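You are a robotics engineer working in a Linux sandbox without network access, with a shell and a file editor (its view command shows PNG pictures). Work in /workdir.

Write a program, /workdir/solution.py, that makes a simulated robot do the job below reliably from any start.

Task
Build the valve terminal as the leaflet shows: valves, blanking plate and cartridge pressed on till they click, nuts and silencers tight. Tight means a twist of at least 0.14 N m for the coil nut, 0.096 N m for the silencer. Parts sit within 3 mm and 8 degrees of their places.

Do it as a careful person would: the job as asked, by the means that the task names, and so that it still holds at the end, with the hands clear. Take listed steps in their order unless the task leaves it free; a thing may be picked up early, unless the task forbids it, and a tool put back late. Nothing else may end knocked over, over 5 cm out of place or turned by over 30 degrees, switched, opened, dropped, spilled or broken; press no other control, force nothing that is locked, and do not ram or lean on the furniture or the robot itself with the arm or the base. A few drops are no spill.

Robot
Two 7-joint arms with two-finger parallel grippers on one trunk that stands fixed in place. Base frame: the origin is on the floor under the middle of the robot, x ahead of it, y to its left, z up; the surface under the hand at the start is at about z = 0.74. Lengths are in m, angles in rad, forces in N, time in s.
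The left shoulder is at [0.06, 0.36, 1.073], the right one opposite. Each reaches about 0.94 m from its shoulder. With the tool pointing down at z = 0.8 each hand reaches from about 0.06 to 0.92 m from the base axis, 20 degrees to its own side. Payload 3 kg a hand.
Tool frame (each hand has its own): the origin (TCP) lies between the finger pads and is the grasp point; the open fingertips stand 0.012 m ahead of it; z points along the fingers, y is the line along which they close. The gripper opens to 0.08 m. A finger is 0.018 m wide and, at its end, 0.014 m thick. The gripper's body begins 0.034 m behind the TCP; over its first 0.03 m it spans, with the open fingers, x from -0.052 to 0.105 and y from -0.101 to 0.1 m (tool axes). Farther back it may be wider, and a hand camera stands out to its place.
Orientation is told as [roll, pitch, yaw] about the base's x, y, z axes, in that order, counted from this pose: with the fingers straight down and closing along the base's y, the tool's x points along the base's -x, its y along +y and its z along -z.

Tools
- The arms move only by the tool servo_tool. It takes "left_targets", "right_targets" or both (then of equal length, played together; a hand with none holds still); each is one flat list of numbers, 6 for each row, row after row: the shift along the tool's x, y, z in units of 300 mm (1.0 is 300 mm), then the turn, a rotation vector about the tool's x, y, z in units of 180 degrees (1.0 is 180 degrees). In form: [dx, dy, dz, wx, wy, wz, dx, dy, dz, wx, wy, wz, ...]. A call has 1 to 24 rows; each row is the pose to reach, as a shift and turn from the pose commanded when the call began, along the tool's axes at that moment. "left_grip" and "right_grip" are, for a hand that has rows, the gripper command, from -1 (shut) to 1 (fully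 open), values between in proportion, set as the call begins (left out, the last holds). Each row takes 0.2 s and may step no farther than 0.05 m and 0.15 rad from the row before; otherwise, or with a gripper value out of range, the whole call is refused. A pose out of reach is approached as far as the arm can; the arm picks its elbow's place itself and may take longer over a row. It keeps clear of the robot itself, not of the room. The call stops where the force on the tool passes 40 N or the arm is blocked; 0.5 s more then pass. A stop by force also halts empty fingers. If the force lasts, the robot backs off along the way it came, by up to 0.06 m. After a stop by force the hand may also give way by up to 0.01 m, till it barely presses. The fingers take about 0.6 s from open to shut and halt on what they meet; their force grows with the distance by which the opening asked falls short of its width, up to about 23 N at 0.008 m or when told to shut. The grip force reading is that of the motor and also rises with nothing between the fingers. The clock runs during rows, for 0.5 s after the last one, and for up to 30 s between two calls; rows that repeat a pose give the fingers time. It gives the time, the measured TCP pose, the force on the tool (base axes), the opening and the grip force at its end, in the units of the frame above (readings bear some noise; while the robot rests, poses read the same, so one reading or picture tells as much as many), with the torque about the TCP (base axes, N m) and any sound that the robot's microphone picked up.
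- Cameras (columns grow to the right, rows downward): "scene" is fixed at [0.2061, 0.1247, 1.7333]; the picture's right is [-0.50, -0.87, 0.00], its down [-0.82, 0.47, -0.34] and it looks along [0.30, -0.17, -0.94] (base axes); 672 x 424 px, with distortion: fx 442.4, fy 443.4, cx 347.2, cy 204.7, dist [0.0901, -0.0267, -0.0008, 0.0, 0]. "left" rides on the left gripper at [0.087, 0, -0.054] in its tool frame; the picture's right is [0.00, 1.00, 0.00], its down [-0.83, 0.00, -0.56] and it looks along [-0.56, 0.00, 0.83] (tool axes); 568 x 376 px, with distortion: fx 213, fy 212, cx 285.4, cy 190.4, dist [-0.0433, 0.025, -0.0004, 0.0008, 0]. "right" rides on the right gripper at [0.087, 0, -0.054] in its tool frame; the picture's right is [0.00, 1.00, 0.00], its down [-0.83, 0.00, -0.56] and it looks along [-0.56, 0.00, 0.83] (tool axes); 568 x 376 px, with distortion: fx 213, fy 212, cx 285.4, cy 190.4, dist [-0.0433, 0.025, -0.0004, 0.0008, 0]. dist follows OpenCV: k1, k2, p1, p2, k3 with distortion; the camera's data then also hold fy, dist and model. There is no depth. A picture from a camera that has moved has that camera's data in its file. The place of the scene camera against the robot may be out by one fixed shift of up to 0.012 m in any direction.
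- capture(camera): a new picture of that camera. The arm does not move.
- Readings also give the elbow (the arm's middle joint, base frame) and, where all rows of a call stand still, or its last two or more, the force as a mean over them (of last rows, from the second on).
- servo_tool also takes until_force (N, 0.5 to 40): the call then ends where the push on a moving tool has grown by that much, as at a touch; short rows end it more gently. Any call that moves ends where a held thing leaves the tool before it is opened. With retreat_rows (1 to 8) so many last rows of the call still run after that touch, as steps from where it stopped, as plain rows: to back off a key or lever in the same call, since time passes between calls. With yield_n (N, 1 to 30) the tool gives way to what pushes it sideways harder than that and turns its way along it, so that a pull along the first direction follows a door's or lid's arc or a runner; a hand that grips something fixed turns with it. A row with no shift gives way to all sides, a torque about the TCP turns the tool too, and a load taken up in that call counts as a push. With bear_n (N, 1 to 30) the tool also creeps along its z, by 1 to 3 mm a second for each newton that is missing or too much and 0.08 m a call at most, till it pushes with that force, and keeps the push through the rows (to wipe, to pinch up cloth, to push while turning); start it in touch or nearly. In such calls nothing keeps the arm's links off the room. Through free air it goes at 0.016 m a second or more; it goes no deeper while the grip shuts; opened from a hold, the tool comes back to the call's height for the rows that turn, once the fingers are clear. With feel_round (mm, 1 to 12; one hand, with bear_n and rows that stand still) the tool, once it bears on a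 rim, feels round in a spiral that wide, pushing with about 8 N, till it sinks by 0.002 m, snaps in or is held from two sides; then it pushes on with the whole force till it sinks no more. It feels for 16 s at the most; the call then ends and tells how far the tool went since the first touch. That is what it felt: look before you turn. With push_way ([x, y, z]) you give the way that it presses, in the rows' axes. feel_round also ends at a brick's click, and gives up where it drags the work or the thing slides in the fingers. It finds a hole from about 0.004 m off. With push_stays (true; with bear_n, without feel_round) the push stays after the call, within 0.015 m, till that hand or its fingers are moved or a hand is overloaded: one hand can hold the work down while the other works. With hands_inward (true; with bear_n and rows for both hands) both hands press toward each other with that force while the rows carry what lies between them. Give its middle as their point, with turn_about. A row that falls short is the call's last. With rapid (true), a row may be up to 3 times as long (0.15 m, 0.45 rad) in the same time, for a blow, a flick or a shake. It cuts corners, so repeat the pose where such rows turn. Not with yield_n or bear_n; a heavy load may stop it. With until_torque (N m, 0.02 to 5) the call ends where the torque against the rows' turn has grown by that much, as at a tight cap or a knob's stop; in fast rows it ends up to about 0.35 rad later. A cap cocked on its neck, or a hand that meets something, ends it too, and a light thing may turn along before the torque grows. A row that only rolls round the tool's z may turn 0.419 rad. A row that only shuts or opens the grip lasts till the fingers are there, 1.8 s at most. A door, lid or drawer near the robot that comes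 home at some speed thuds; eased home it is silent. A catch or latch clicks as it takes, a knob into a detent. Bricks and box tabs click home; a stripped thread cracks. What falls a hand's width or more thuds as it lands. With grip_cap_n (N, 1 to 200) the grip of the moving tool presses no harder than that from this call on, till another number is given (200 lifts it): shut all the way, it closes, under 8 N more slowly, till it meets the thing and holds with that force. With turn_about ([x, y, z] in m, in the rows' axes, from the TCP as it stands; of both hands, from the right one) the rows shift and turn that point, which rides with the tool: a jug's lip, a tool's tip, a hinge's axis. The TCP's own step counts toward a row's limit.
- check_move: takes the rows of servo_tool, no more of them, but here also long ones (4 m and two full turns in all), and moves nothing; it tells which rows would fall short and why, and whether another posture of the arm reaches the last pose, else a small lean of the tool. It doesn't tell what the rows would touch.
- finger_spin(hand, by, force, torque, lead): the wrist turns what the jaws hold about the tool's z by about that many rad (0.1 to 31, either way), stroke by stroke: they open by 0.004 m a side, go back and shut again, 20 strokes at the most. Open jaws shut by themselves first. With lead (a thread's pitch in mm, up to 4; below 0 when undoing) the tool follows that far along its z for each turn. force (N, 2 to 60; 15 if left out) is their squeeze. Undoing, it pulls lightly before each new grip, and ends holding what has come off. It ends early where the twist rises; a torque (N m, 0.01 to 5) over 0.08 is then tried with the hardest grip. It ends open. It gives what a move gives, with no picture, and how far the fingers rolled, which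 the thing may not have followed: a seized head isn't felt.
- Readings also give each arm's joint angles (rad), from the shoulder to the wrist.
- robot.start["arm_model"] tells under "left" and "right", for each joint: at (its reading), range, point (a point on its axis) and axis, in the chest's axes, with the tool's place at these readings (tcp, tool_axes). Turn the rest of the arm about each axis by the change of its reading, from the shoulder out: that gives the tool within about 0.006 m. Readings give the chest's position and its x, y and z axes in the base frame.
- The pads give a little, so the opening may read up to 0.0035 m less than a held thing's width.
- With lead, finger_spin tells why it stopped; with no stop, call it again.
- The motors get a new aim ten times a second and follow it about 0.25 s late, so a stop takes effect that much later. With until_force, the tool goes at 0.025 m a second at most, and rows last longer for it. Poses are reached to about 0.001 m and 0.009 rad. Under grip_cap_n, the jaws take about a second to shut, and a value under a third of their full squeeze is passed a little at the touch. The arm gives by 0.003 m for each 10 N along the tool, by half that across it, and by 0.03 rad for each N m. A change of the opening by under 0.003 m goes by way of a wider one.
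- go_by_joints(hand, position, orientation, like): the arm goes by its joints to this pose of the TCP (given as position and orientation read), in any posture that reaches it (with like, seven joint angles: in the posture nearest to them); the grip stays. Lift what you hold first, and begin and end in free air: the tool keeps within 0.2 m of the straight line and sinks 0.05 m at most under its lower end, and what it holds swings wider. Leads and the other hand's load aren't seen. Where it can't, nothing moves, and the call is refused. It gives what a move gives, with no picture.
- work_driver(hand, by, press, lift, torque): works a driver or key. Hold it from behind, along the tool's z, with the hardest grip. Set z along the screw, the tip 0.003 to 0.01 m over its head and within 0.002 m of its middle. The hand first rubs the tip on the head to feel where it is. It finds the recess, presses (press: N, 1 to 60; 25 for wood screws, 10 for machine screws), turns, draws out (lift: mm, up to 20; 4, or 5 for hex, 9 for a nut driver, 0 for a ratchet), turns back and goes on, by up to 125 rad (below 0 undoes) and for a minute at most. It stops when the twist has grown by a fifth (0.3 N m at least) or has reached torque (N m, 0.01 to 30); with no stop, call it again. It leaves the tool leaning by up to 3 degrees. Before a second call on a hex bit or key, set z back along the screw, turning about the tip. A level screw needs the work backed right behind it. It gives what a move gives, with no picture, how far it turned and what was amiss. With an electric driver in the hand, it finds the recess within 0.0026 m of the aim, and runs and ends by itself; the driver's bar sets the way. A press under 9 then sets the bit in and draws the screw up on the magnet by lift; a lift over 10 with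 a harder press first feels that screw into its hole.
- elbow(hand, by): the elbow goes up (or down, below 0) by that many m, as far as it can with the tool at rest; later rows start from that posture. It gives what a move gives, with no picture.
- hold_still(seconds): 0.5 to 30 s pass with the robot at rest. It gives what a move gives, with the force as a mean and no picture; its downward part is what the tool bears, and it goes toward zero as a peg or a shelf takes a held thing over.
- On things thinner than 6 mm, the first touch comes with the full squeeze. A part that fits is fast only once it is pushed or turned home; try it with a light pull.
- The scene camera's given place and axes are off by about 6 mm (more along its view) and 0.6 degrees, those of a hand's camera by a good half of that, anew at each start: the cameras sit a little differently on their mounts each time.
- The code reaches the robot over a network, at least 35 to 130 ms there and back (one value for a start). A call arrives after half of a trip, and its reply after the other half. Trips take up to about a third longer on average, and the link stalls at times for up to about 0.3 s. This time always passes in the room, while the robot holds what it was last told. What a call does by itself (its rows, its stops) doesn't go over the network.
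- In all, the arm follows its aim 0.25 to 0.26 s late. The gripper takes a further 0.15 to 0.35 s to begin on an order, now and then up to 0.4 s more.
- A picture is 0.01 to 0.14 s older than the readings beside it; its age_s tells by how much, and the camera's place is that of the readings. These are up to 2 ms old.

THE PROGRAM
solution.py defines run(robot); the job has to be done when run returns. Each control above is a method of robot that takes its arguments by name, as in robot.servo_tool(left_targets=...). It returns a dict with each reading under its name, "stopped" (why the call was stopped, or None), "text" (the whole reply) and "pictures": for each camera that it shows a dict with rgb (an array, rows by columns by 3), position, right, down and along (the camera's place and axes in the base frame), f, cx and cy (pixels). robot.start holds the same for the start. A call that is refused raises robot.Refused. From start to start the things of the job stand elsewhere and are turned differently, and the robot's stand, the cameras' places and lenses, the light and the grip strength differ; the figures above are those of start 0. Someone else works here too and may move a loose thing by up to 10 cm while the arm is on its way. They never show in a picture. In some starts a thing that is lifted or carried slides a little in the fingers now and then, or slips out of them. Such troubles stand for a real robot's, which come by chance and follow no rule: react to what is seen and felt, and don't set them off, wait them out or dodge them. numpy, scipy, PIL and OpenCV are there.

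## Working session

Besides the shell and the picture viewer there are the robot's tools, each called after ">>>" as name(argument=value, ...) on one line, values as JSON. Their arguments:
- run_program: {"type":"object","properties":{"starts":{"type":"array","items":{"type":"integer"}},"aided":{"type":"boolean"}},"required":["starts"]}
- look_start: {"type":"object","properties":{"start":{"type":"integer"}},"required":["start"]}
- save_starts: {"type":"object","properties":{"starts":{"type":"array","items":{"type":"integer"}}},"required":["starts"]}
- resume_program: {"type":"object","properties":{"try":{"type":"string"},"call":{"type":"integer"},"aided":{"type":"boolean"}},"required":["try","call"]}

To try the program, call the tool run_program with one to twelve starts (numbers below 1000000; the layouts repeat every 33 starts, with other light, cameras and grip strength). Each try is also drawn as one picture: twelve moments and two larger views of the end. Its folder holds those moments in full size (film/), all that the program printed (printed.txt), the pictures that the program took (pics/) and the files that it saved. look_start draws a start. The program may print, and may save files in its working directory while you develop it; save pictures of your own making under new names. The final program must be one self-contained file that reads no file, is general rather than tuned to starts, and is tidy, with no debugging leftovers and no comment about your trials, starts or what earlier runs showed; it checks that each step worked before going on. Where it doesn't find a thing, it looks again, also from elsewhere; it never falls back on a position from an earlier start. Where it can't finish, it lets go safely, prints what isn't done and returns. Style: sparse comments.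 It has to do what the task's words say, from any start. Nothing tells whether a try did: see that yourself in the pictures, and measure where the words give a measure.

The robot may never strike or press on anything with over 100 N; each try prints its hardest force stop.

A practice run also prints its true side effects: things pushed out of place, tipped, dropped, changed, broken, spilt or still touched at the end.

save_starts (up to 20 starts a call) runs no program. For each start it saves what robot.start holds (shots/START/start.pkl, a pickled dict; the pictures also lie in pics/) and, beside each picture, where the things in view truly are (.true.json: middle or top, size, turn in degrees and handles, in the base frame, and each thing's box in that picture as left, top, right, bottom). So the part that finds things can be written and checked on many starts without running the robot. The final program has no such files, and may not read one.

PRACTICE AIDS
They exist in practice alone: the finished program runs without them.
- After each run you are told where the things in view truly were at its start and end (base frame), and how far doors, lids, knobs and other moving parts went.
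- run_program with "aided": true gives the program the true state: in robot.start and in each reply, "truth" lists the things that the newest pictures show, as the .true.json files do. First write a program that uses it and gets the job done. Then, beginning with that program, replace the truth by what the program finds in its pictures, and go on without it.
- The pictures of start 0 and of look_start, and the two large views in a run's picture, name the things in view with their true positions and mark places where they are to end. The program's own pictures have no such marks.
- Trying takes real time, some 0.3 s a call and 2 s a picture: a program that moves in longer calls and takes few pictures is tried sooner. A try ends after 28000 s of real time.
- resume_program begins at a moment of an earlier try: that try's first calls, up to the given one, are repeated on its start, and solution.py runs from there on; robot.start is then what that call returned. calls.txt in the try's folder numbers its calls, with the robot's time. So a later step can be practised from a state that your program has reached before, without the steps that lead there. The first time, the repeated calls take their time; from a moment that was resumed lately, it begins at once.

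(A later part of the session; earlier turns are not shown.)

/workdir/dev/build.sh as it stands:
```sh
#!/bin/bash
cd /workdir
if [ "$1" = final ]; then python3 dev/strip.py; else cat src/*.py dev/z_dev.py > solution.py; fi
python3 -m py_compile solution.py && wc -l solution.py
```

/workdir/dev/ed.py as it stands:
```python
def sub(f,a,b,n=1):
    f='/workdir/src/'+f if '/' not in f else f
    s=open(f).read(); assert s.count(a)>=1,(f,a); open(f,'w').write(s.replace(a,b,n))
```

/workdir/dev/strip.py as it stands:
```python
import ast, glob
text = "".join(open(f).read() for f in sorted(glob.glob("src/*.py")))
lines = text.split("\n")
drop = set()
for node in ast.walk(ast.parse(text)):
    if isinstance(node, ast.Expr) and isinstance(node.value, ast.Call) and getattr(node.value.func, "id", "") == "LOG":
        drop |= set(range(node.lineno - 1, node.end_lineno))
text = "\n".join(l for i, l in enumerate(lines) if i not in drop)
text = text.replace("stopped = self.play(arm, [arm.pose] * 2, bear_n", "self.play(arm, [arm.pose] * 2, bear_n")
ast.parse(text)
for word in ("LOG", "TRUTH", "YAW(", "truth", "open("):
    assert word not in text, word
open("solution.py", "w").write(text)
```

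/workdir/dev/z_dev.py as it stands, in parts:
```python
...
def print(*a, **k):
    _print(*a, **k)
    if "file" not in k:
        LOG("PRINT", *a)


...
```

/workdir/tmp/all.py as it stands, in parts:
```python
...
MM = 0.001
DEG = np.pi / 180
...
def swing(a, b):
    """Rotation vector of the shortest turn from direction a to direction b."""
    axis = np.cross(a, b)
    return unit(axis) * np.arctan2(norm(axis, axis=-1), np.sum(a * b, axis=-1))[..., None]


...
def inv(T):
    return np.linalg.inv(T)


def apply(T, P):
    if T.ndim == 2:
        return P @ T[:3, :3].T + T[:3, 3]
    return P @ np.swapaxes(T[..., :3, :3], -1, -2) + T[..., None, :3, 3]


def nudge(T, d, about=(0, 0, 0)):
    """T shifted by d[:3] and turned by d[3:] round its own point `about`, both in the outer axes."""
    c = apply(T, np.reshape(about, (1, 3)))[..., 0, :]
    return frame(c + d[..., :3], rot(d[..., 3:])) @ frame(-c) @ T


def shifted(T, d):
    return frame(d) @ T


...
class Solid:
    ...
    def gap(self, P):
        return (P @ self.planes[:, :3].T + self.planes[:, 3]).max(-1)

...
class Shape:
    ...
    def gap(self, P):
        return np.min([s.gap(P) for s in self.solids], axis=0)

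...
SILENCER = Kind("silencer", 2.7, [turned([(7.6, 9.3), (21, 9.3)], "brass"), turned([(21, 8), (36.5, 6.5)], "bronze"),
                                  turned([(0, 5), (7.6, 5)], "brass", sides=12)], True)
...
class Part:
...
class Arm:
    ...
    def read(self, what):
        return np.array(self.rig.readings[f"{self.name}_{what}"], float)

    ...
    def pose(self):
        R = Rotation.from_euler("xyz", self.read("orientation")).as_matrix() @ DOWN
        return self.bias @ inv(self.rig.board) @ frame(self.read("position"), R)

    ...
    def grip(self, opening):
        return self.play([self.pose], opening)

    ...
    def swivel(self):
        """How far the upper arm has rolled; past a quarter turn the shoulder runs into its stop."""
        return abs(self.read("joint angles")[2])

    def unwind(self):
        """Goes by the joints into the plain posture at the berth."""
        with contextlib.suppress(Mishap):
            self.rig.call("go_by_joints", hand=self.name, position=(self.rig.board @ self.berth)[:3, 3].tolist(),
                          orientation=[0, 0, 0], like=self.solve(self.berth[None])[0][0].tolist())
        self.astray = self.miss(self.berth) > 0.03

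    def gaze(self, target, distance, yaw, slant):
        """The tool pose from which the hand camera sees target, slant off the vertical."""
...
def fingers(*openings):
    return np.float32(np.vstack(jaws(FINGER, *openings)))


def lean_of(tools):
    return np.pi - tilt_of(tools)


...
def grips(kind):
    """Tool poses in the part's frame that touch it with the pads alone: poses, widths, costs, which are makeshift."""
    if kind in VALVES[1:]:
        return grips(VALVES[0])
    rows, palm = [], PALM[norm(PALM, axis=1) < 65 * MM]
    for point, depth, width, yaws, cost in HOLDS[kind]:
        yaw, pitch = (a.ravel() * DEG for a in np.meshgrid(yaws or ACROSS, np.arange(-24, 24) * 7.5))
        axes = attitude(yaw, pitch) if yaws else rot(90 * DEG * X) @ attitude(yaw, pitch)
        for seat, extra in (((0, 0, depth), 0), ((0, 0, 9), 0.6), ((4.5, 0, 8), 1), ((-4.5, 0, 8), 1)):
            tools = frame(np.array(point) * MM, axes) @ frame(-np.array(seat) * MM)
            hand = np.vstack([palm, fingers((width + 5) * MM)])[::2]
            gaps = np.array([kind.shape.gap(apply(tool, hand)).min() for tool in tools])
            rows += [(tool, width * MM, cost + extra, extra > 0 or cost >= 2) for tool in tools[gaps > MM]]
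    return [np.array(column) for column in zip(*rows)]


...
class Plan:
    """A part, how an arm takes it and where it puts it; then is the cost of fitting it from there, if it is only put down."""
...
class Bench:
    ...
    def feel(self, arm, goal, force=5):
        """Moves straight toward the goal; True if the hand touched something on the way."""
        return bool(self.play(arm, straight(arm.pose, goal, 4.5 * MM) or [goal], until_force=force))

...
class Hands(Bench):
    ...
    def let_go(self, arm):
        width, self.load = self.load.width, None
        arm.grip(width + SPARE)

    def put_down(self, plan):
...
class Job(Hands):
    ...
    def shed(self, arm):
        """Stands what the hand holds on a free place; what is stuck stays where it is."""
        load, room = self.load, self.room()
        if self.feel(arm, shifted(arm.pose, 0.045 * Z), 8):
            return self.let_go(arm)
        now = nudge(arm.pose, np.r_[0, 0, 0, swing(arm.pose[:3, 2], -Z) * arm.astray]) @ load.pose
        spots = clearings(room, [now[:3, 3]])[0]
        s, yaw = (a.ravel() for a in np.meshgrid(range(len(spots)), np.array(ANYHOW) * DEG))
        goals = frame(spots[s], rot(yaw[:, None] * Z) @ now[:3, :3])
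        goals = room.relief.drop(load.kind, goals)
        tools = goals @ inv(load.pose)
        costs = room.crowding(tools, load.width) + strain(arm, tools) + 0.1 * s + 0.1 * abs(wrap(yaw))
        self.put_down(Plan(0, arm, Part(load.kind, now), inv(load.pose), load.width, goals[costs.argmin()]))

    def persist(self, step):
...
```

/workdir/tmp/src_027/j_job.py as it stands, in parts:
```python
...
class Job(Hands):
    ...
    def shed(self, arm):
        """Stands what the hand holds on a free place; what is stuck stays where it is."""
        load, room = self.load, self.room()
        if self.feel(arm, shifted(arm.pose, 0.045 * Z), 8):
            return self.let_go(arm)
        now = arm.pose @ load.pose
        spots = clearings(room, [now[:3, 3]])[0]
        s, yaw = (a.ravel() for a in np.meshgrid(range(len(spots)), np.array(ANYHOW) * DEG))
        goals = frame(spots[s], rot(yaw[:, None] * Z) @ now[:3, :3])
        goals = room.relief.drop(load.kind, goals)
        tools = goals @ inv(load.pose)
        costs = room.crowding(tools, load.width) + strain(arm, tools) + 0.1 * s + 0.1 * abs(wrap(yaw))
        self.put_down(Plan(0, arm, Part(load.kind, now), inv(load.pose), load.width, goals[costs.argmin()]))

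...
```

```bash
cd /workdir; python3 - <<'E'
exec(open('dev/ed.py').read())
sub('g_plan.py','''            rows += [(tool, width * MM, cost + extra''','''            if kind is SILENCER and width < 15:
                # A finger's corner on the wider knurl would shoot the part out of the grip.
                gaps[kind.shape.solids[0].gap(apply(tools, fingers(width * MM))).min(-1) < 0.6 * MM] = 0
            rows += [(tool, width * MM, cost + extra''')
sub('j_job.py','''        now = nudge(arm.pose, np.r_[0, 0, 0, swing(arm.pose[:3, 2], -Z) * arm.astray]) @ load.pose
''','''        now = arm.pose @ load.pose
''')
sub('j_job.py','''        self.put_down(Plan(0, arm, Part(load.kind, now), inv(load.pose), load.width, goals[costs.argmin()]))
''','''        with contextlib.suppress(Mishap):
            self.put_down(Plan(0, arm, Part(load.kind, now), inv(load.pose), load.width, goals[costs.argmin()]))
        if self.load:
            self.feel(arm, shifted(arm.pose, -arm.pose[2, 3] * Z), 3)
            self.let_go(arm)
''')
sub('j_job.py','"""Stands what the hand holds on a free place; what is stuck stays where it is."""','"""Stands what the hand holds on a free place, or else right below; what is stuck stays where it is."""')
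sub('c_arm.py','''        """How far the upper arm has rolled; past a quarter turn the shoulder runs into its stop."""
        return abs(self.read("joint angles")[2])
''','''        """How far the upper arm or the forearm has rolled; past a quarter turn a joint soon runs into its end."""
        q = abs(self.read("joint angles"))
        return max(q[2], q[4] - 0.7)
''')
E
cat src/*.py > tmp/all.py; cat > tmp/g.py <<'E'
import collections
exec(open('tmp/all.py').read())
poses,widths,costs,mk=grips(SILENCER)
k=widths<0.015
print(sorted(collections.Counter((round(float(c),1),round(l+.01)) for l,c in zip(lean_of(poses[k])/DEG,costs[k])).items()))
E
python3 tmp/g.py; python3 tmp/j.py 030_start1030 50 70 | cut -c1-130; cat src/d_camera.py src/e_board.py src/f_find.py
```

```text
[((0.0, 0), 24), ((0.0, 8), 48), ((0.0, 15), 48), ((0.6, 0), 24), ((0.6, 8), 48), ((0.6, 15), 48), ((0.6, 23), 48), ((0.6, 30), 48), ((1.0, 0), 48), ((1.0, 8), 96), ((1.0, 15), 96), ((1.0, 23), 96), ((1.0, 30), 96), ((1.0, 38), 48), ((1.0, 45), 48), ((1.0, 53), 48), ((1.0, 60), 48), ((1.0, 68), 48), ((1.0, 75), 48), ((1.0, 83), 48), ((1.0, 90), 48), ((1.0, 98), 48), ((1.0, 105), 48), ((1.0, 113), 48)]
50 servo l 22 R [ 0.33 -0.14  0.84] [0.   0.79 3.09] [ 0.69  0.5   0.54  2.19 -1.58  0.92 -0.74] left joints allow a turn about th
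51 capture
52 servo l 12   [ 0.33 -0.14  0.79] [0.   0.79 3.09] [ 0.72  0.64  0.52  2.14 -1.69  0.95 -0.65] left joints allow a turn about th
53 servo l 6   [ 0.33 -0.14  0.76] [0.01 0.79 3.1 ] [ 0.74  0.71  0.49  2.11 -1.74  0.96 -0.59] left joints allow a turn about the
54 servo l 1   [ 0.33 -0.14  0.76] [0.01 0.79 3.1 ] [ 0.74  0.71  0.49  2.11 -1.74  0.96 -0.59] left joints allow a turn about the
55 servo l 24   [0.46 0.07 0.85] [ 0.09 -0.61 -1.67] [ 0.02  0.56  0.25  2.17 -2.03 -0.52  0.7 ] left joints allow a turn about th
56 servo l 2   [0.46 0.08 0.85] [-0.01 -0.64 -1.56] [-0.02  0.59  0.26  2.13 -2.1  -0.57  0.83] left joints allow a turn about the
57 capture
58 servo l 12   [0.46 0.08 0.8 ] [-0.01 -0.64 -1.56] [-0.13  0.73  0.36  2.12 -2.08 -0.46  0.71] left joints allow a turn about th
59 servo l 2   [0.46 0.09 0.8 ] [-0.01 -0.64 -1.56] [-0.14  0.73  0.36  2.12 -2.08 -0.46  0.7 ] left joints allow a turn about the
60 servo l 1   [0.46 0.09 0.8 ] [-0.01 -0.64 -1.56] [-0.14  0.73  0.36  2.12 -2.08 -0.46  0.7 ] left joints allow a turn about the
61 servo l 3 R [0.46 0.09 0.86] [-0.01 -0.64 -1.56] [-0.05  0.57  0.29  2.14 -2.12 -0.57  0.85] left joints allow a turn about the
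62 servo l 12 R [0.46 0.08 0.86] [ 0.17 -0.26 -2.13] [ 0.23  0.53  0.24  1.93 -2.85 -0.57  1.22] left hand out of reach, approache
63 servo l 8 R [0.46 0.09 0.85] [ 0.17 -0.2  -2.2 ] [ 0.31  0.53  0.18  1.93 -2.88 -0.56  1.19] left hand out of reach, approached
64 servo l 1   [0.46 0.09 0.85] [ 0.17 -0.2  -2.2 ] [ 0.31  0.53  0.18  1.93 -2.88 -0.56  1.2 ] left joints allow a turn about the
65 servo l 16 R [0.46 0.08 0.86] [ 0.18 -0.2  -2.21] [ 0.31  0.5   0.18  1.94 -2.87 -0.57  1.19] left hand out of reach, approache
66 servo l 20 R [0.46 0.09 0.87] [ 0.18 -0.21 -2.17] [ 0.31  0.5   0.17  1.94 -2.86 -0.57  1.21] left hand out of reach, approache
67 servo l 8   [0.5  0.07 1.05] [ 0.54 -0.19 -2.24] [-0.21  0.18  0.7   1.95 -2.85 -0.57  1.2 ] left joints allow a turn about the
68 go_by l 0   [0.64 0.39 1.15] [-0. -0.  0.] [-0.15  0.06  0.1   1.8  -0.01  1.28 -0.05] 
69 servo l 17 R [0.46 0.08 0.83] [0.   0.01 0.52] [ 0.35  0.28  0.24  2.43 -0.15  0.44  1.23] left joints allow a turn about the t


# ---------------------------------------------------------------- pictures

class View:
    """An undistorted picture with the camera's pose in the board frame."""

    def __init__(self, picture, name):
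        self.name, self.measured, self.information = name, None, None
        self.K = np.array([[picture["f"], 0, picture["cx"]], [0, picture["fy"], picture["cy"]], [0, 0, 1.0]])
        self.size = picture["rgb"].shape[1::-1]
        maps = cv2.initUndistortRectifyMap(self.K, np.array(picture["dist"], float), None, self.K, self.size, 5)
        self.rgb = cv2.remap(picture["rgb"], *maps, cv2.INTER_LANCZOS4, borderMode=cv2.BORDER_REPLICATE)
        axes = Rotation.from_matrix(np.transpose([picture[k] for k in ("right", "down", "along")]))
        self.given = self.pose = frame(picture["position"], axes.as_matrix())
        self.clear = np.zeros(self.rgb.shape[:2], np.uint8)
        self.clear[4:-4, 4:-4] = 1

    def without(self, bodies, margin=1.5 * MM):
        """The same view with convex bodies, given by their corners, blanked out."""
        view = copy.copy(self)
        view.clear = self.clear.copy()
        for corners in bodies:
            view.cover(view.clear, corners, 0, margin)
        return view

    @property
    def eye(self):
        return self.pose[:3, 3]

    @property
    def matrix(self):
        return self.K @ inv(self.pose)[:3]

    def project(self, P):
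        M = self.matrix
        q = P @ M[:, :3].T + M[:, 3]
        return np.clip(q[..., :2] / np.maximum(q[..., 2:], 1e-3), -3000, 3000)

    def rays(self, uv):
        return np.concatenate([uv, np.ones_like(uv[..., :1])], -1) @ (self.pose[:3, :3] @ inv(self.K)).T

    def cover(self, image, corners, value, margin=0.0):
        """Paints the outline of a convex body, widened by margin, into image."""
        hull = cv2.convexHull(np.round(self.project(corners) * 8).astype(np.int32))
        cv2.fillConvexPoly(image, hull, value, shift=3)
        if margin:
            width = 2 * margin * self.K[0, 0] / norm(corners.mean(0) - self.eye)
            cv2.polylines(image, [hull], True, value, max(1, round(width)), shift=3)

    def sees(self, P):
        return lookup(self.clear, self.project(P)) > 0

    def edges(self, P, tangents, ridge, reach):
        """For model points, the nearby image edge (or bright line): its normal, offset and weight."""
        uv = self.project(P)
        t = unit(self.project(P + tangents * 0.2 * MM) - uv)
        n = t[:, ::-1] * [1, -1]
        s = np.arange(-np.ceil(reach) - 2, np.ceil(reach) + 2.1, 0.5)
        grid = (uv[:, None] + s[:, None] * n[:, None]).astype(np.float32)
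        cut = np.mean([cv2.remap(self.rgb, grid + np.float32(k * t[:, None]), None, cv2.INTER_CUBIC) for k in (-1, 0, 1)], 0)
        cut = 20 * np.sqrt(cut + 4)
        line = (2 * cut[:, 3:-3] - cut[:, :-6] - cut[:, 6:] - np.abs(cut[:, :-6] - cut[:, 6:]) / 2).mean(-1) / 2
        step = norm(cut[:, 5:-1] + cut[:, 4:-2] - cut[:, 2:-4] - cut[:, 1:-5], axis=-1) / 3.5
        g, s = np.where(np.reshape(ridge, (-1, 1)), line, step), s[4:-4]
        a, b, c = g[:, :-2], g[:, 1:-1], g[:, 2:]
        merit = np.where((b >= a) & (b > c) & (b > 0), np.sqrt(np.abs(b)) * np.exp(-0.5 * (s / reach) ** 2), 0)
        i, k = np.arange(len(P)), merit.argmax(1)
        a, b, c = a[i, k], b[i, k], c[i, k]
        offset = s[k] + 0.25 * (a - c) / np.minimum(a - 2 * b + c, -1e-6)
        return n, np.sum(n * uv, 1) + offset, (merit[i, k] > 0) * b ** 2 / (b ** 2 + 25)


def align(views, outline, start, prior, reaches, about=(0, 0, 0)):
    """Fits a pose to image edges. prior is the information on a nudge of start.

    Returns the pose, the information the edges gave, and the share of the outline that was found."""
    d, centre = np.zeros(6), apply(start, np.asarray(about, float))
    T, information, found = start, np.zeros((6, 6)), 0.0
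    for reach in reaches:
        rows = []
        for view in views:
            P, tangents, ridge = outline(apply(inv(T), view.eye))
            P, tangents = apply(T, P), tangents @ T[:3, :3].T
            seen = view.sees(P)
            if seen.any():
                P, M = P[seen], view.matrix
                n, offset, weight = view.edges(P, tangents[seen], ridge[seen], reach)
                now = np.sum(n * view.project(P), 1)
                slope = (n @ M[:2, :3] - now[:, None] * M[2, :3]) / (P @ M[2, :3] + M[2, 3])[:, None]
                rows.append(np.c_[slope, np.cross(P - centre - d[:3], slope), now - offset, weight])
        if not rows:
            break
        rows, step = np.vstack(rows), np.zeros(6)
        J, miss, weight = rows[:, :6], rows[:, 6], rows[:, 7]
        for k in range(6):
            w = weight / (1 + ((miss + J @ step) / (reach / min(k + 1, 3))) ** 2) ** 1.5
            information = J.T @ (J * w[:, None])
            step = -np.linalg.solve(information + prior, J.T @ (w * miss) + prior @ d)
        d, found = d + step, w.mean()
        T = nudge(start, d, about)
    return T, information, found


def spread(shift, turn):
    """The information of independent errors in shift and turn."""
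    return np.diag(np.r_[np.broadcast_to(shift, 3), np.broadcast_to(turn, 3)] ** -2.0)


def difference(A, B, about=(0, 0, 0)):
    """The nudge that takes B to A."""
    about = np.reshape(about, (1, 3))
    turn = rotvec(A[..., :3, :3] @ np.swapaxes(B[..., :3, :3], -1, -2))
    return np.concatenate([(apply(A, about) - apply(B, about))[..., 0, :], turn], -1)


# ---------------------------------------------------------------- finding the board

def find_board(views):
    """The rough pose of the board: a bright manifold on a dark board on a bright table."""
    cell = 5 * MM
    xs, ys = np.arange(0.05, 1.25, cell), np.arange(-0.8, 0.8, cell)
    layers = []
    for z in (BOARD_THICKNESS, BOARD_THICKNESS + TOP):
        P = np.stack(np.broadcast_arrays(xs[:, None], ys, TABLE_Z + z * MM), -1)
        layer = np.zeros(P.shape[:2], np.float32)
        for view in views:
            light = np.log(cv2.blur(view.rgb, (3, 3)).mean(-1) + 8.0)
            seen, light = view.sees(P), lookup(light, view.project(P))
            if seen.any():
                layer += seen * np.tanh(3 * (light - np.percentile(light[seen], [15, 90]).mean()))
        layers.append(layer)
    offsets = np.arange(-76, 77) * cell / MM
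    best = (-np.inf,)
    for yaw in np.arange(-45, 46, 1.5) * DEG:
        x = np.cos(yaw) * offsets[:, None] + np.sin(yaw) * offsets
        y = np.cos(yaw) * offsets - np.sin(yaw) * offsets[:, None]
        outside = np.maximum.reduce([BOARD_X[0] - x, x - BOARD_X[1], BOARD_Y[0] - y, y - BOARD_Y[1]])
        inside = np.maximum(np.abs(x) - 50, np.abs(y) - 104)
        low = 1.0 * ((outside > 0) & (outside < 25)) - 1.0 * ((outside < 0) & (outside > -25)) - 0.2 * ((outside < -25) & (inside > 25))
        high = 1.5 * (inside < 0) - 1.5 * ((inside > 0) & (inside < 25))
        score = sum(cv2.filter2D(layer, -1, np.float32(k), borderType=cv2.BORDER_CONSTANT) for layer, k in zip(layers, (low, high)))
        i, j = np.unravel_index(score.argmax(), score.shape)
        best = max(best, (score[i, j], xs[i], ys[j], yaw))
    return frame([best[1], best[2], TABLE_Z + BOARD_THICKNESS * MM], rot(best[3] * Z))


class Calibration:
    """Learns the board's pose and how the hand cameras sit, from the board's lines in every picture."""

    JITTER = spread(0.4 * MM, 0.0012)

    def __init__(self, board):
        self.guess, self.state, self.sightings = board, np.zeros(18), []
        self.prior = np.diag(np.r_[[0.02, 0.02, 0.0008, 0.002, 0.002, 0.05], ([0.004] * 3 + [0.008] * 3) * 2] ** -2.0)
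        self.doubt = inv(self.prior)

    def board(self, state=None):
        return nudge(self.guess, (self.state if state is None else state)[:6])

    def expected(self, name, given, state):
        mount = state[6:12] if name == "left" else state[12:]
        return inv(self.board(state)) @ given @ frame(mount[:3], rot(mount[3:]))

    def slopes(self, name, given):
        poses = np.array([self.expected(name, given, self.state + 1e-5 * e) for e in np.eye(18)])
        return difference(poses, self.expected(name, given, self.state)).T / 1e-5

    def add(self, view):
        """Places the view; False if the board's lines were not found in it."""
        view.pose = self.expected(view.name, view.given, self.state)
        J = self.slopes(view.name, view.given)
        doubt = J @ self.doubt @ J.T + inv(self.JITTER)
        wide = np.trace(doubt[:3, :3]) > (2.5 * MM) ** 2
        starts = [frame([x, y, 0]) for x in (0, -0.008, 0.008) for y in (0, -0.008, 0.008)] if wide else [np.eye(4)]
        fits = [align([view], board_outline, start, inv(doubt) / 9, (6, 4, 3, 2, 1.5)[0 if wide else 2:], view.eye) for start in starts]
        T, information, found = max(fits, key=lambda fit: fit[2])
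        if found < 0.3:
            return False
        view.measured, view.information = inv(T) @ view.pose, information
        weight = information @ inv(np.eye(6) + inv(self.JITTER) @ information)
        self.sightings.append([view.name, view.given, view.measured, weight, J])
        for _ in range(2):
            H, g = self.prior.copy(), self.prior @ self.state
            for name, given, measured, weight, J in self.sightings:
                miss = difference(self.expected(name, given, self.state), measured)
                weight = weight / (1 + miss @ weight @ miss / 25)
                H, g = H + J.T @ weight @ J, g + J.T @ weight @ miss
            self.doubt = inv(H)
            self.state = self.state - self.doubt @ g
        return True

    def place(self, view):
        """Sets the view's pose from the arm's readings and the lines seen in it."""
        view.pose = self.expected(view.name, view.given, self.state)
        if view.measured is not None:
            pull = view.information @ difference(view.measured, view.pose)
            view.pose = nudge(view.pose, np.linalg.solve(view.information + self.JITTER, pull))


# ---------------------------------------------------------------- finding the parts

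def evidence(tone, paint, up):
    """Log odds that pixels show a paint rather than their background; up is how far the surface faces up."""
    up = np.clip(up, 0, 1)
    mean, width = (paint[..., k + 1] + (paint[..., k] - paint[..., k + 1]) * up for k in (0, 4))
    z = ((tone[..., 0] - mean) / width) ** 2
    z += ((tone[..., 1] - paint[..., 2]) / paint[..., 6]) ** 2 + ((tone[..., 2] - paint[..., 3]) / paint[..., 7]) ** 2
    density = 1 / (14 * width * paint[..., 6] * paint[..., 7] * np.square(np.square(1 + z / 6)))
    return np.log(0.1 + np.minimum(density / tone[..., 3], 20))


class Sight:
    """A view's pixels as brightness, two hues, how common that colour is there, and depth of what is known."""

    def __init__(self, view, known=()):
        self.view = view
        rays = view.rays(np.stack(np.meshgrid(*map(np.arange, view.size)), -1))
        ground = view.eye[:2] - rays[..., :2] * view.eye[2] / np.minimum(rays[..., 2:], -1e-6)
        outside = off_board(ground)
        region = np.uint8(np.select([outside.max(-1) < 0, outside.max(-1) < 30 * MM], [0, 1], 3 + outside.argmax(-1)))
        view.cover(region, MANIFOLD.corners, 2)
        depth = np.full(region.shape, 9.0)
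        depth[region == 2] = np.min([s.entry(view.eye, rays[region == 2])[0] for s in MANIFOLD.solids], 0).clip(0, 9)
        self.free = view.clear.copy()
        for solid in FIXTURES:
            view.cover(self.free, solid.corners, 0, MM)
        for part in known:
            self.explain(part)
        board = view.rgb[(region == 0) & (self.free > 0)]
        colour = (view.rgb + np.float32(2)) / np.float32(np.median(board, 0) + 2 if len(board) > 500 else 80)
        light = colour.mean(-1)
        tone = np.dstack([np.log(light), *(-np.diff(colour) / (light[..., None] + 0.15)).transpose(2, 0, 1)])
        sizes, counts = (0.15, 0.04, 0.04), (36, 64, 64)
        bins = np.ravel_multi_index(((tone + (3.5, 1.2, 1.2)) / sizes).astype(int).transpose(2, 0, 1), counts, "clip")
        usual = np.ones_like(light)
        for k in np.unique(region):
            sample = (region == k) & (self.free > 0)
            if k < 3 and sample.any():
                sample[sample] = norm(tone[sample, 1:] - np.median(tone[sample, 1:], 0), axis=1) < 0.08
            histogram = np.bincount(bins[sample], minlength=np.prod(counts))
            histogram = gaussian_filter(histogram.reshape(counts) / (histogram.sum() + 1.0), 0.8) / np.prod(sizes)
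            usual[region == k] = histogram.ravel()[bins[region == k]] + 0.05
        self.tone = np.dstack([tone, usual, depth]).astype(np.float32)

    def explain(self, part):
        for corners in part.bodies:
            self.view.cover(self.free, corners, 0, 1.5 * MM)

    def likeness(self, kind, poses, fine=False):
        """For each pose, the evidence summed over the area that shows, and that area."""
        P, normals, areas, solids = kind.fine if fine else kind.coarse
        eyes = apply(inv(poses), self.view.eye[None])
        facing = np.sum(unit(np.float32(eyes - P)) * normals, -1)
        if fine:
            facing *= [~kind.shape.hides(eye[0], P + normals * 0.5 * MM) for eye in eyes]
        i, k = np.nonzero(facing > 0.1)
        q = apply(np.float32(self.view.matrix @ poses), P)[i, k]
        uv = q[:, :2] / np.maximum(q[:, 2:], 1e-3)
        tone = lookup(self.tone, uv)
        weight = (areas * kind.emphasis[solids])[k] * facing[i, k] * lookup(self.free, uv) * (q[:, 2] < tone[:, 4] + 3 * MM)
        odds = evidence(tone, kind.paints[solids[k]], np.float32(poses[:, 2, :3] @ normals.T)[i, k])
        return np.array([np.bincount(i, w, len(poses)) for w in (weight * odds, weight)])

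    def heat(self, kind, P):
        """How much the picture round each point looks like the part's body."""
        tone = self.tone[::2, ::2]
        odds = np.maximum(evidence(tone, kind.paints[0], 0), evidence(tone, kind.paints[0], 1)).clip(-0.7)
        blur = 0.3 * kind.girth * self.view.K[0, 0] / self.view.eye[2]
        odds = cv2.GaussianBlur(odds * self.free[::2, ::2], (0, 0), blur)
        uv = self.view.project(P)
        return lookup(odds, uv / 2) * self.view.sees(P) * ((P - self.view.eye) @ self.view.pose[:3, 2] < lookup(self.tone[..., 4], uv))


def likeness(sights, kind, poses, fine=False):
    return sum((sight.likeness(kind, poses, fine) for sight in sights), np.zeros((2, len(poses))))


def support(views, kind, pose):
    """The share of the part's outline that the pictures show at this pose."""
    return align(views, kind.outline, pose, spread(1e-5, 1e-4), (1.5,), kind.core)[2]


def quality(sights, kind, pose):
    """About 1 for a part that is plainly there, 0 or less where none is or little of it shows."""
    sights = nearest(sights, apply(pose, kind.core))
    total, area = likeness(sights, kind, pose[None], True)[:, 0]
    edges = support([s.view for s in sights], kind, pose)
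    return total / (area + 0.05 * kind.fine[2].sum()) / kind.clarity * np.clip((edges - 0.1) / 0.3, 0, 1)


def climb(sights, kind, poses, vary, rounds):
    """Improves the most promising of the poses by trial; vary(poses, scale) gives poses near them."""
    scores = likeness(sights, kind, poses)[0]
    for keep, scale in rounds:
        chosen = []
        while len(chosen) < keep and scores.max() > -np.inf:
            chosen.append(poses[scores.argmax()])
            scores[kind.apart(poses, chosen[-1]) < 10 * MM * scale] = -np.inf
        poses = np.concatenate([chosen, vary(np.repeat(chosen, 30, 0), scale)])
        scores = likeness(sights, kind, poses)[0]
    return scores.max(), poses[scores.argmax()]


def settle(views, kind, pose, relief):
    """Refines a resting part's pose on its edges. One that is nearly upright stands flat; a round one on even ground lies level."""
    if tilt_of(pose) > 4 * DEG:
        pose = align(views, kind.outline, pose, spread(2 * MM, 0.1), (3, 2, 2, 1.5, 1.5), kind.core)[0]
    if tilt_of(pose) < 7 * DEG:
        pose = nudge(pose, np.r_[0, 0, 0, swing(pose[:3, 2], Z)], kind.core)
        pose[2, 3] = min(np.unique(relief.height(apply(pose, kind.marks))), key=lambda z: abs(z - pose[2, 3]))
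    elif kind.round and abs(pose[2, 2]) < 0.5 and np.ptp(relief.height(apply(pose, kind.marks))) < MM:
        pose = relief.drop(kind, nudge(pose, np.r_[0, 0, 0, swing(pose[:3, 2], pose[:3, 2] * [1, 1, 0])], kind.core))
    else:
        return pose
    return align(views, kind.outline, pose, spread([2 * MM, 2 * MM, 1e-5], [1e-4, 1e-4, 0.1]), (3, 2, 1.5), kind.core)[0]


def nearest(sights, spot, count=6):
    return sorted((s for s in sights if s.view.sees(spot)), key=lambda s: norm(s.view.eye - spot))[:count]


def examine(sights, kind, spot, relief, rng, again=2):
    """The resting pose near spot that best explains the pictures, and its quality."""
    every, sights = sights, nearest(sights, spot)

    def seeds(up, lean):
        n = 60 if kind.round and up[2] else 200 if up[2] > 0 else 120
        R = rot(rng.uniform(-np.pi, np.pi, (n, 1)) * Z) @ rot(swing(up + 1e-6, Z))
        poses = frame(spot + rng.normal(0, 0.4 * kind.girth, (n, 3)) - R @ kind.core, R)
        turn = (relief.slope(kind, poses) * rng.uniform(0.5, 1.5, (n, 1)) + rng.normal(0, 0.1, (n, 3))) * lean
        return relief.drop(kind, nudge(poses, np.c_[0 * turn, turn], kind.core))

    def vary(poses, scale, lean=1):
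        d = rng.normal(0, scale, (len(poses), 6)) * [3 * MM, 3 * MM, 0, 0.2 * lean, 0.2 * lean, 0.2]
        d[::2, 3:5] = 0
        return relief.drop(kind, nudge(poses, d, kind.core))

    rounds = (4, 1), (3, 0.8), (2, 0.5)
    sides = [X] if kind.round else [X, -X, Y, -Y]
    rivals = [climb(sights, kind, seeds(Z, 0), lambda poses, scale: vary(poses, scale, 0), rounds),
              climb(sights, kind, seeds(Z, 1), vary, rounds)]
    rivals += [climb(sights, kind, seeds(up, 1), vary, rounds) for up in sides + [-Z] * (kind is not NUT)]
    best, leader = max(rivals, key=lambda rival: rival[0])
    if again and best > 0 and norm((apply(leader, kind.core) - spot)[:2]) > 0.5 * kind.girth:
        return examine(every, kind, apply(leader, kind.core), relief, rng, again - 1)
    poses = [climb(sights, kind, pose[None], vary, ((1, 0.5), (2, 0.4), (1, 0.25)))[1] if k else pose
             for k, (score, pose) in enumerate(rivals) if score >= best - 0.3 * abs(best)]
    poses = np.array([settle([s.view for s in sights], kind, pose, relief) for pose in poses])
    favour = 1 + 0.04 * (tilt_of(poses) < DEG) + 0.05 * (tilt_of(poses) < 45 * DEG)
    favour *= [0.5 + support([s.view for s in sights], kind, pose) for pose in poses]
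    pose = poses[np.argmax(likeness(sights, kind, poses, True)[0] * favour)]
    return quality(sights, kind, pose), pose


def find_parts(sights, wanted, known, rng):
    """Looks for wanted[kind] more parts of each kind."""
    xs, ys = np.arange(BOARD_X[0] - 70, BOARD_X[1] + 50, 3) * MM, np.arange(BOARD_Y[0] - 80, BOARD_Y[1] + 81, 3) * MM
    grid = np.stack(np.broadcast_arrays(xs[:, None], ys, 0), -1)
    relief, found = Relief(known), []

    def accept(part):
        found.append(part)
        relief.heap(apply(part.pose, part.kind.points))
        for sight in sights:
            sight.explain(part)

    for kind, count in wanted.items():
        P = np.array([grid + (relief.height(grid) + z)[..., None] * Z for z in (kind.core[2] + 0.3 * kind.girth, kind.girth)])
        untried, doubtful = 1 / (1 + (off_board(P).max(-1) / 0.05).clip(0) ** 4), []
        while count > 0 and len(doubtful) < count + 4:
            heat = (sum(s.heat(kind, P) for s in sights) / np.sqrt(sum(s.view.sees(P) * 1.0 for s in sights) + 1)).clip(0)
            heat = untried * (heat - np.maximum(grey_opening(heat, (1, 21, 1)), grey_opening(heat, (1, 1, 21))))
            if heat.max() <= 0:
                break
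            spot = P[np.unravel_index(heat.argmax(), heat.shape)]
            q, pose = examine(sights, kind, spot, relief, rng)
            untried[np.minimum(*(norm((P - p)[..., :2], axis=-1) for p in (spot, apply(pose, kind.core)))) < 15 * MM] = 0
            if q > 0.7:
                accept(Part(kind, pose))
                count -= 1
            else:
                doubtful.append((q, pose))
        for _, pose in sorted(doubtful, key=lambda d: -d[0]):
            if count > 0 and quality(sights, kind, pose) > 0.4:
                accept(Part(kind, pose))
                count -= 1
    return found
```

```bash
cd /workdir; dev/build.sh final; cp solution.py tmp/final_v2.py; cp -r src tmp/src_031; awk 'length>140' solution.py; grep -n -E "LOG|TRUTH|YAW|open\(|truth" solution.py; python3 -m pyflakes solution.py 2>&1 | head; diff tmp/final_v1.py solution.py
```

```text
1838 solution.py
python3.13: No module named pyflakes
404c404
<         self.bias = np.eye(4)
---
>         self.bias, self.astray = np.eye(4), False
505,506c505,507
<         """How far the upper arm has rolled; past a quarter turn the shoulder runs into its stop."""
<         return abs(self.read("joint angles")[2])
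---
>         """How far the upper arm or the forearm has rolled; past a quarter turn a joint soon runs into its end."""
>         q = abs(self.read("joint angles"))
>         return max(q[2], q[4] - 0.7)
509c510
<         """Rolls the upper arm back. At the berth it stands upright, so that the hand hardly moves."""
---
>         """Goes by the joints into the plain posture at the berth."""
511,512c512,514
<             self.rig.call("go_by_joints", hand=self.name, position=self.read("position").tolist(),
<                           orientation=self.read("orientation").tolist(), like=self.solve(self.pose[None])[0][0].tolist())
---
>             self.rig.call("go_by_joints", hand=self.name, position=(self.rig.board @ self.berth)[:3, 3].tolist(),
>                           orientation=[0, 0, 0], like=self.solve(self.berth[None])[0][0].tolist())
>         self.astray = self.miss(self.berth) > 0.03
824c826
<     """Refines a resting part's pose on its edges; one that is nearly upright stands flat."""
---
>     """Refines a resting part's pose on its edges. One that is nearly upright stands flat; a round one on even ground lies level."""
830,831c832,836
<         pose = align(views, kind.outline, pose, spread([2 * MM, 2 * MM, 1e-5], [1e-4, 1e-4, 0.1]), (3, 2, 1.5), kind.core)[0]
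<     return pose
---
>     elif kind.round and abs(pose[2, 2]) < 0.5 and np.ptp(relief.height(apply(pose, kind.marks))) < MM:
>         pose = relief.drop(kind, nudge(pose, np.r_[0, 0, 0, swing(pose[:3, 2], pose[:3, 2] * [1, 1, 0])], kind.core))
>     else:
>         return pose
>     return align(views, kind.outline, pose, spread([2 * MM, 2 * MM, 1e-5], [1e-4, 1e-4, 0.1]), (3, 2, 1.5), kind.core)[0]
964a970,972
>             if kind is SILENCER and width < 15:
>                 # A finger's corner on the wider knurl would shoot the part out of the grip.
>                 gaps[kind.shape.solids[0].gap(apply(tools, fingers(width * MM))).min(-1) < 0.6 * MM] = 0
1005,1006c1013,1014
<     fine = arm.solve(np.concatenate([tools, shifted(tools, 0.06 * Z)]))[1].reshape(2, -1).all(0)
<     P = apply(tools, KNUCKLES)
---
>     q, fine = arm.solve(np.concatenate([tools, shifted(tools, 0.06 * Z)]))
>     q, fine, P = q[:len(tools)], fine.reshape(2, -1).all(0), apply(tools, KNUCKLES)
1012c1020,1021
<     return np.where(fine, (radius / 0.85) ** 4 + (lean_of(tools) / (50 * DEG)) ** 2, np.inf)
---
>     bent_back = (-q[:, 5] * np.cos(q[:, 4]) ** 3).clip(0)
>     return np.where(fine, (radius / 0.85) ** 4 + (lean_of(tools) / (50 * DEG)) ** 2 + 8 * bent_back, np.inf)
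1101c1110
<         total = costs[i] + np.array([0, 0.7, 0.7, 1.8, 1.8, 8, 8, 7.5 if lying else np.inf])[k] + (lean_of(tools) / (50 * DEG)) ** 2
---
>         total = costs[i] + np.array([0, 0.7, 0.7, 1.8, 1.8, 13, 13, 12.5 if lying else np.inf])[k] + (lean_of(tools) / (50 * DEG)) ** 2
1205c1214
<         """Makes this the working arm; the other one gets out of the way."""
---
>         """Makes this the working arm, afresh from its berth if it is cramped; the other one gets out of the way."""
1207,1210c1216,1217
<             if other.swivel > 1.5 if other is arm else other.miss(other.berth) > 0.05:
<                 self.travel(other, other.berth)
<                 if other.swivel > 0.3:
<                     other.unwind()
---
>             if (other.astray or other.swivel > 1.5) if other is arm else other.miss(other.berth) > 0.05:
>                 self.park(other)
1212a1220,1233
>     def park(self, arm):
>         """Takes the empty hand to its berth. An arm that is caught at a joint's end swings up whole, then goes by its joints."""
>         try:
>             self.travel(arm, arm.berth)
>         except Mishap:
>             shoulder = apply(inv(self.rig.board), arm.shoulder)
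>             turns = np.arange(8)[:, None] * 0.05 * unit(np.cross(arm.pose[:3, 3] - shoulder, Z))
>             arc = frame(shoulder, rot(turns)) @ frame(-shoulder) @ arm.pose
>             self.play(arm, arc[:1 + np.sum(arc[:, 2, 3] < 0.28)], until_force=8)
>         if (arm.astray or arm.swivel > 0.3) and arm.pose[2, 3] > 0.25:
>             arm.unwind()
>         if arm.astray:
>             raise Mishap(f"the {arm.name} hand did not get to its berth")
> 
1219c1240,1241
<         if stopped or arm.miss(goal) > 10 * MM:
---
>         arm.astray = bool(stopped) or arm.miss(goal) > 10 * MM
>         if arm.astray:
1260c1282
<     def snapshot(self, arm, target, yaw, distance):
---
>     def snapshot(self, arm, target, yaw, distance, slant=10):
1263,1264c1285,1286
<         tools = np.array([arm.gaze(target, distance, yaw + turn * DEG, slant * DEG) for turn, slant in zip(turns, slants)])
<         costs = abs(turns) / 60 + slants / 25 + 0.1 * strain(arm, tools)
---
>         tools = np.array([arm.gaze(target, distance, *angles) for angles in zip(yaw + turns * DEG, slants * DEG)])
>         costs = abs(turns) / 60 + abs(slants - slant) / 25 + 0.1 * strain(arm, tools)
1280,1285c1302,1307
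<     def close_ups(self, spot, count, distance):
<         views, yaw = [], self.rng.uniform(-0.5, 0.5)
<         arms = sorted(self.arms, key=lambda arm: -arm.side * spot[1] - 0.1 * (arm is self.arms[0]))
<         for turn in (0, 1.8, -1.8)[:count]:
<             views.append(self.snapshot(arms[0], spot, yaw + turn, distance) or self.snapshot(arms[1], spot, yaw + turn, distance))
<         return views
---
>     def close_ups(self, spot):
>         """Views of a spot from above and, to tell which end of a part is up, from two sides."""
>         yaw = self.rng.uniform(-0.5, 0.5)
>         near, far = sorted(self.arms, key=lambda arm: -arm.side * spot[1] - 0.1 * (arm is self.arms[0]))
>         stances = [(spot, yaw + turn, 0.25, slant) for turn, slant in ((-1.1, 35), (0, 10), (1.1, 35))]
>         return [self.snapshot(near, *stance) or self.snapshot(far, *stance) for stance in stances]
1314c1336
<             self.take_stock(self.close_ups(spot, 2, 0.25))
---
>             self.take_stock(self.close_ups(spot))
1389a1412
>             part.failures.pop()
1430a1454
>         level = (plan.goal @ inv(self.load.pose))[2, 3]
1433c1457,1458
<         self.feel(arm, shifted(goal, -4 * MM * Z), 3)
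---
>         goal[2, 3] = min(goal[2, 3], level) - 4 * MM
>         self.feel(arm, goal, 3)
1435a1461,1463
>         if DEG < tilt_of(plan.goal) < 9 * DEG:
>             # A slim part might topple: its foot stays put while the fingers draw its top back.
>             self.play(arm, [shifted(arm.pose, 0.7 * difference(at_rest(kind, plan.goal), plan.goal, plan.grip[:3, 3])[:3])] * 2)
1618,1620c1646,1655
<     def reach(self, part, room):
<         """The cost of the easiest way to take the part."""
<         return min((costs[0] for *_, costs in takings(part, room, self.arms)), default=np.inf)
---
>     def reach(self, part, room, pitch=np.pi):
>         """The cost of the easiest way to take the part, with the fingers at most pitch off its axis."""
>         return min((costs[0] for *_, costs in takings(part, room, self.arms, pitch)), default=np.inf)
> 
>     def outlook(self, part, step, room):
>         """The cost of fitting the part from where it is. For one that lies, some chance keeps the same move from coming again."""
>         if tilt_of(part.pose) > 45 * DEG:
>             return 20 + min(self.reach(part, room, 50 * DEG), 10) + self.rng.uniform(0, 1)
>         fit = plan_fit(part, step.pose, room, self.arms)
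>         return fit.cost if fit else 20
1629,1630c1664
<                 fit = plan_fit(Part(part.kind, at_rest(part.kind, plan.goal)), step.pose, room, self.arms)
<                 plan.then = fit.cost if fit else 20
---
>                 plan.then = self.outlook(Part(part.kind, at_rest(part.kind, plan.goal)), step, room)
1749c1783
<         """Stands what the hand holds on a free place; what is stuck stays where it is."""
---
>         """Stands what the hand holds on a free place, or else right below; what is stuck stays where it is."""
1760c1794,1798
<         self.put_down(Plan(0, arm, Part(load.kind, now), inv(load.pose), load.width, goals[costs.argmin()]))
---
>         with contextlib.suppress(Mishap):
>             self.put_down(Plan(0, arm, Part(load.kind, now), inv(load.pose), load.width, goals[costs.argmin()]))
>         if self.load:
>             self.feel(arm, shifted(arm.pose, -arm.pose[2, 3] * Z), 3)
>             self.let_go(arm)
1788c1826
<             self.travel(arm, arm.berth)
---
>             self.park(arm)
```

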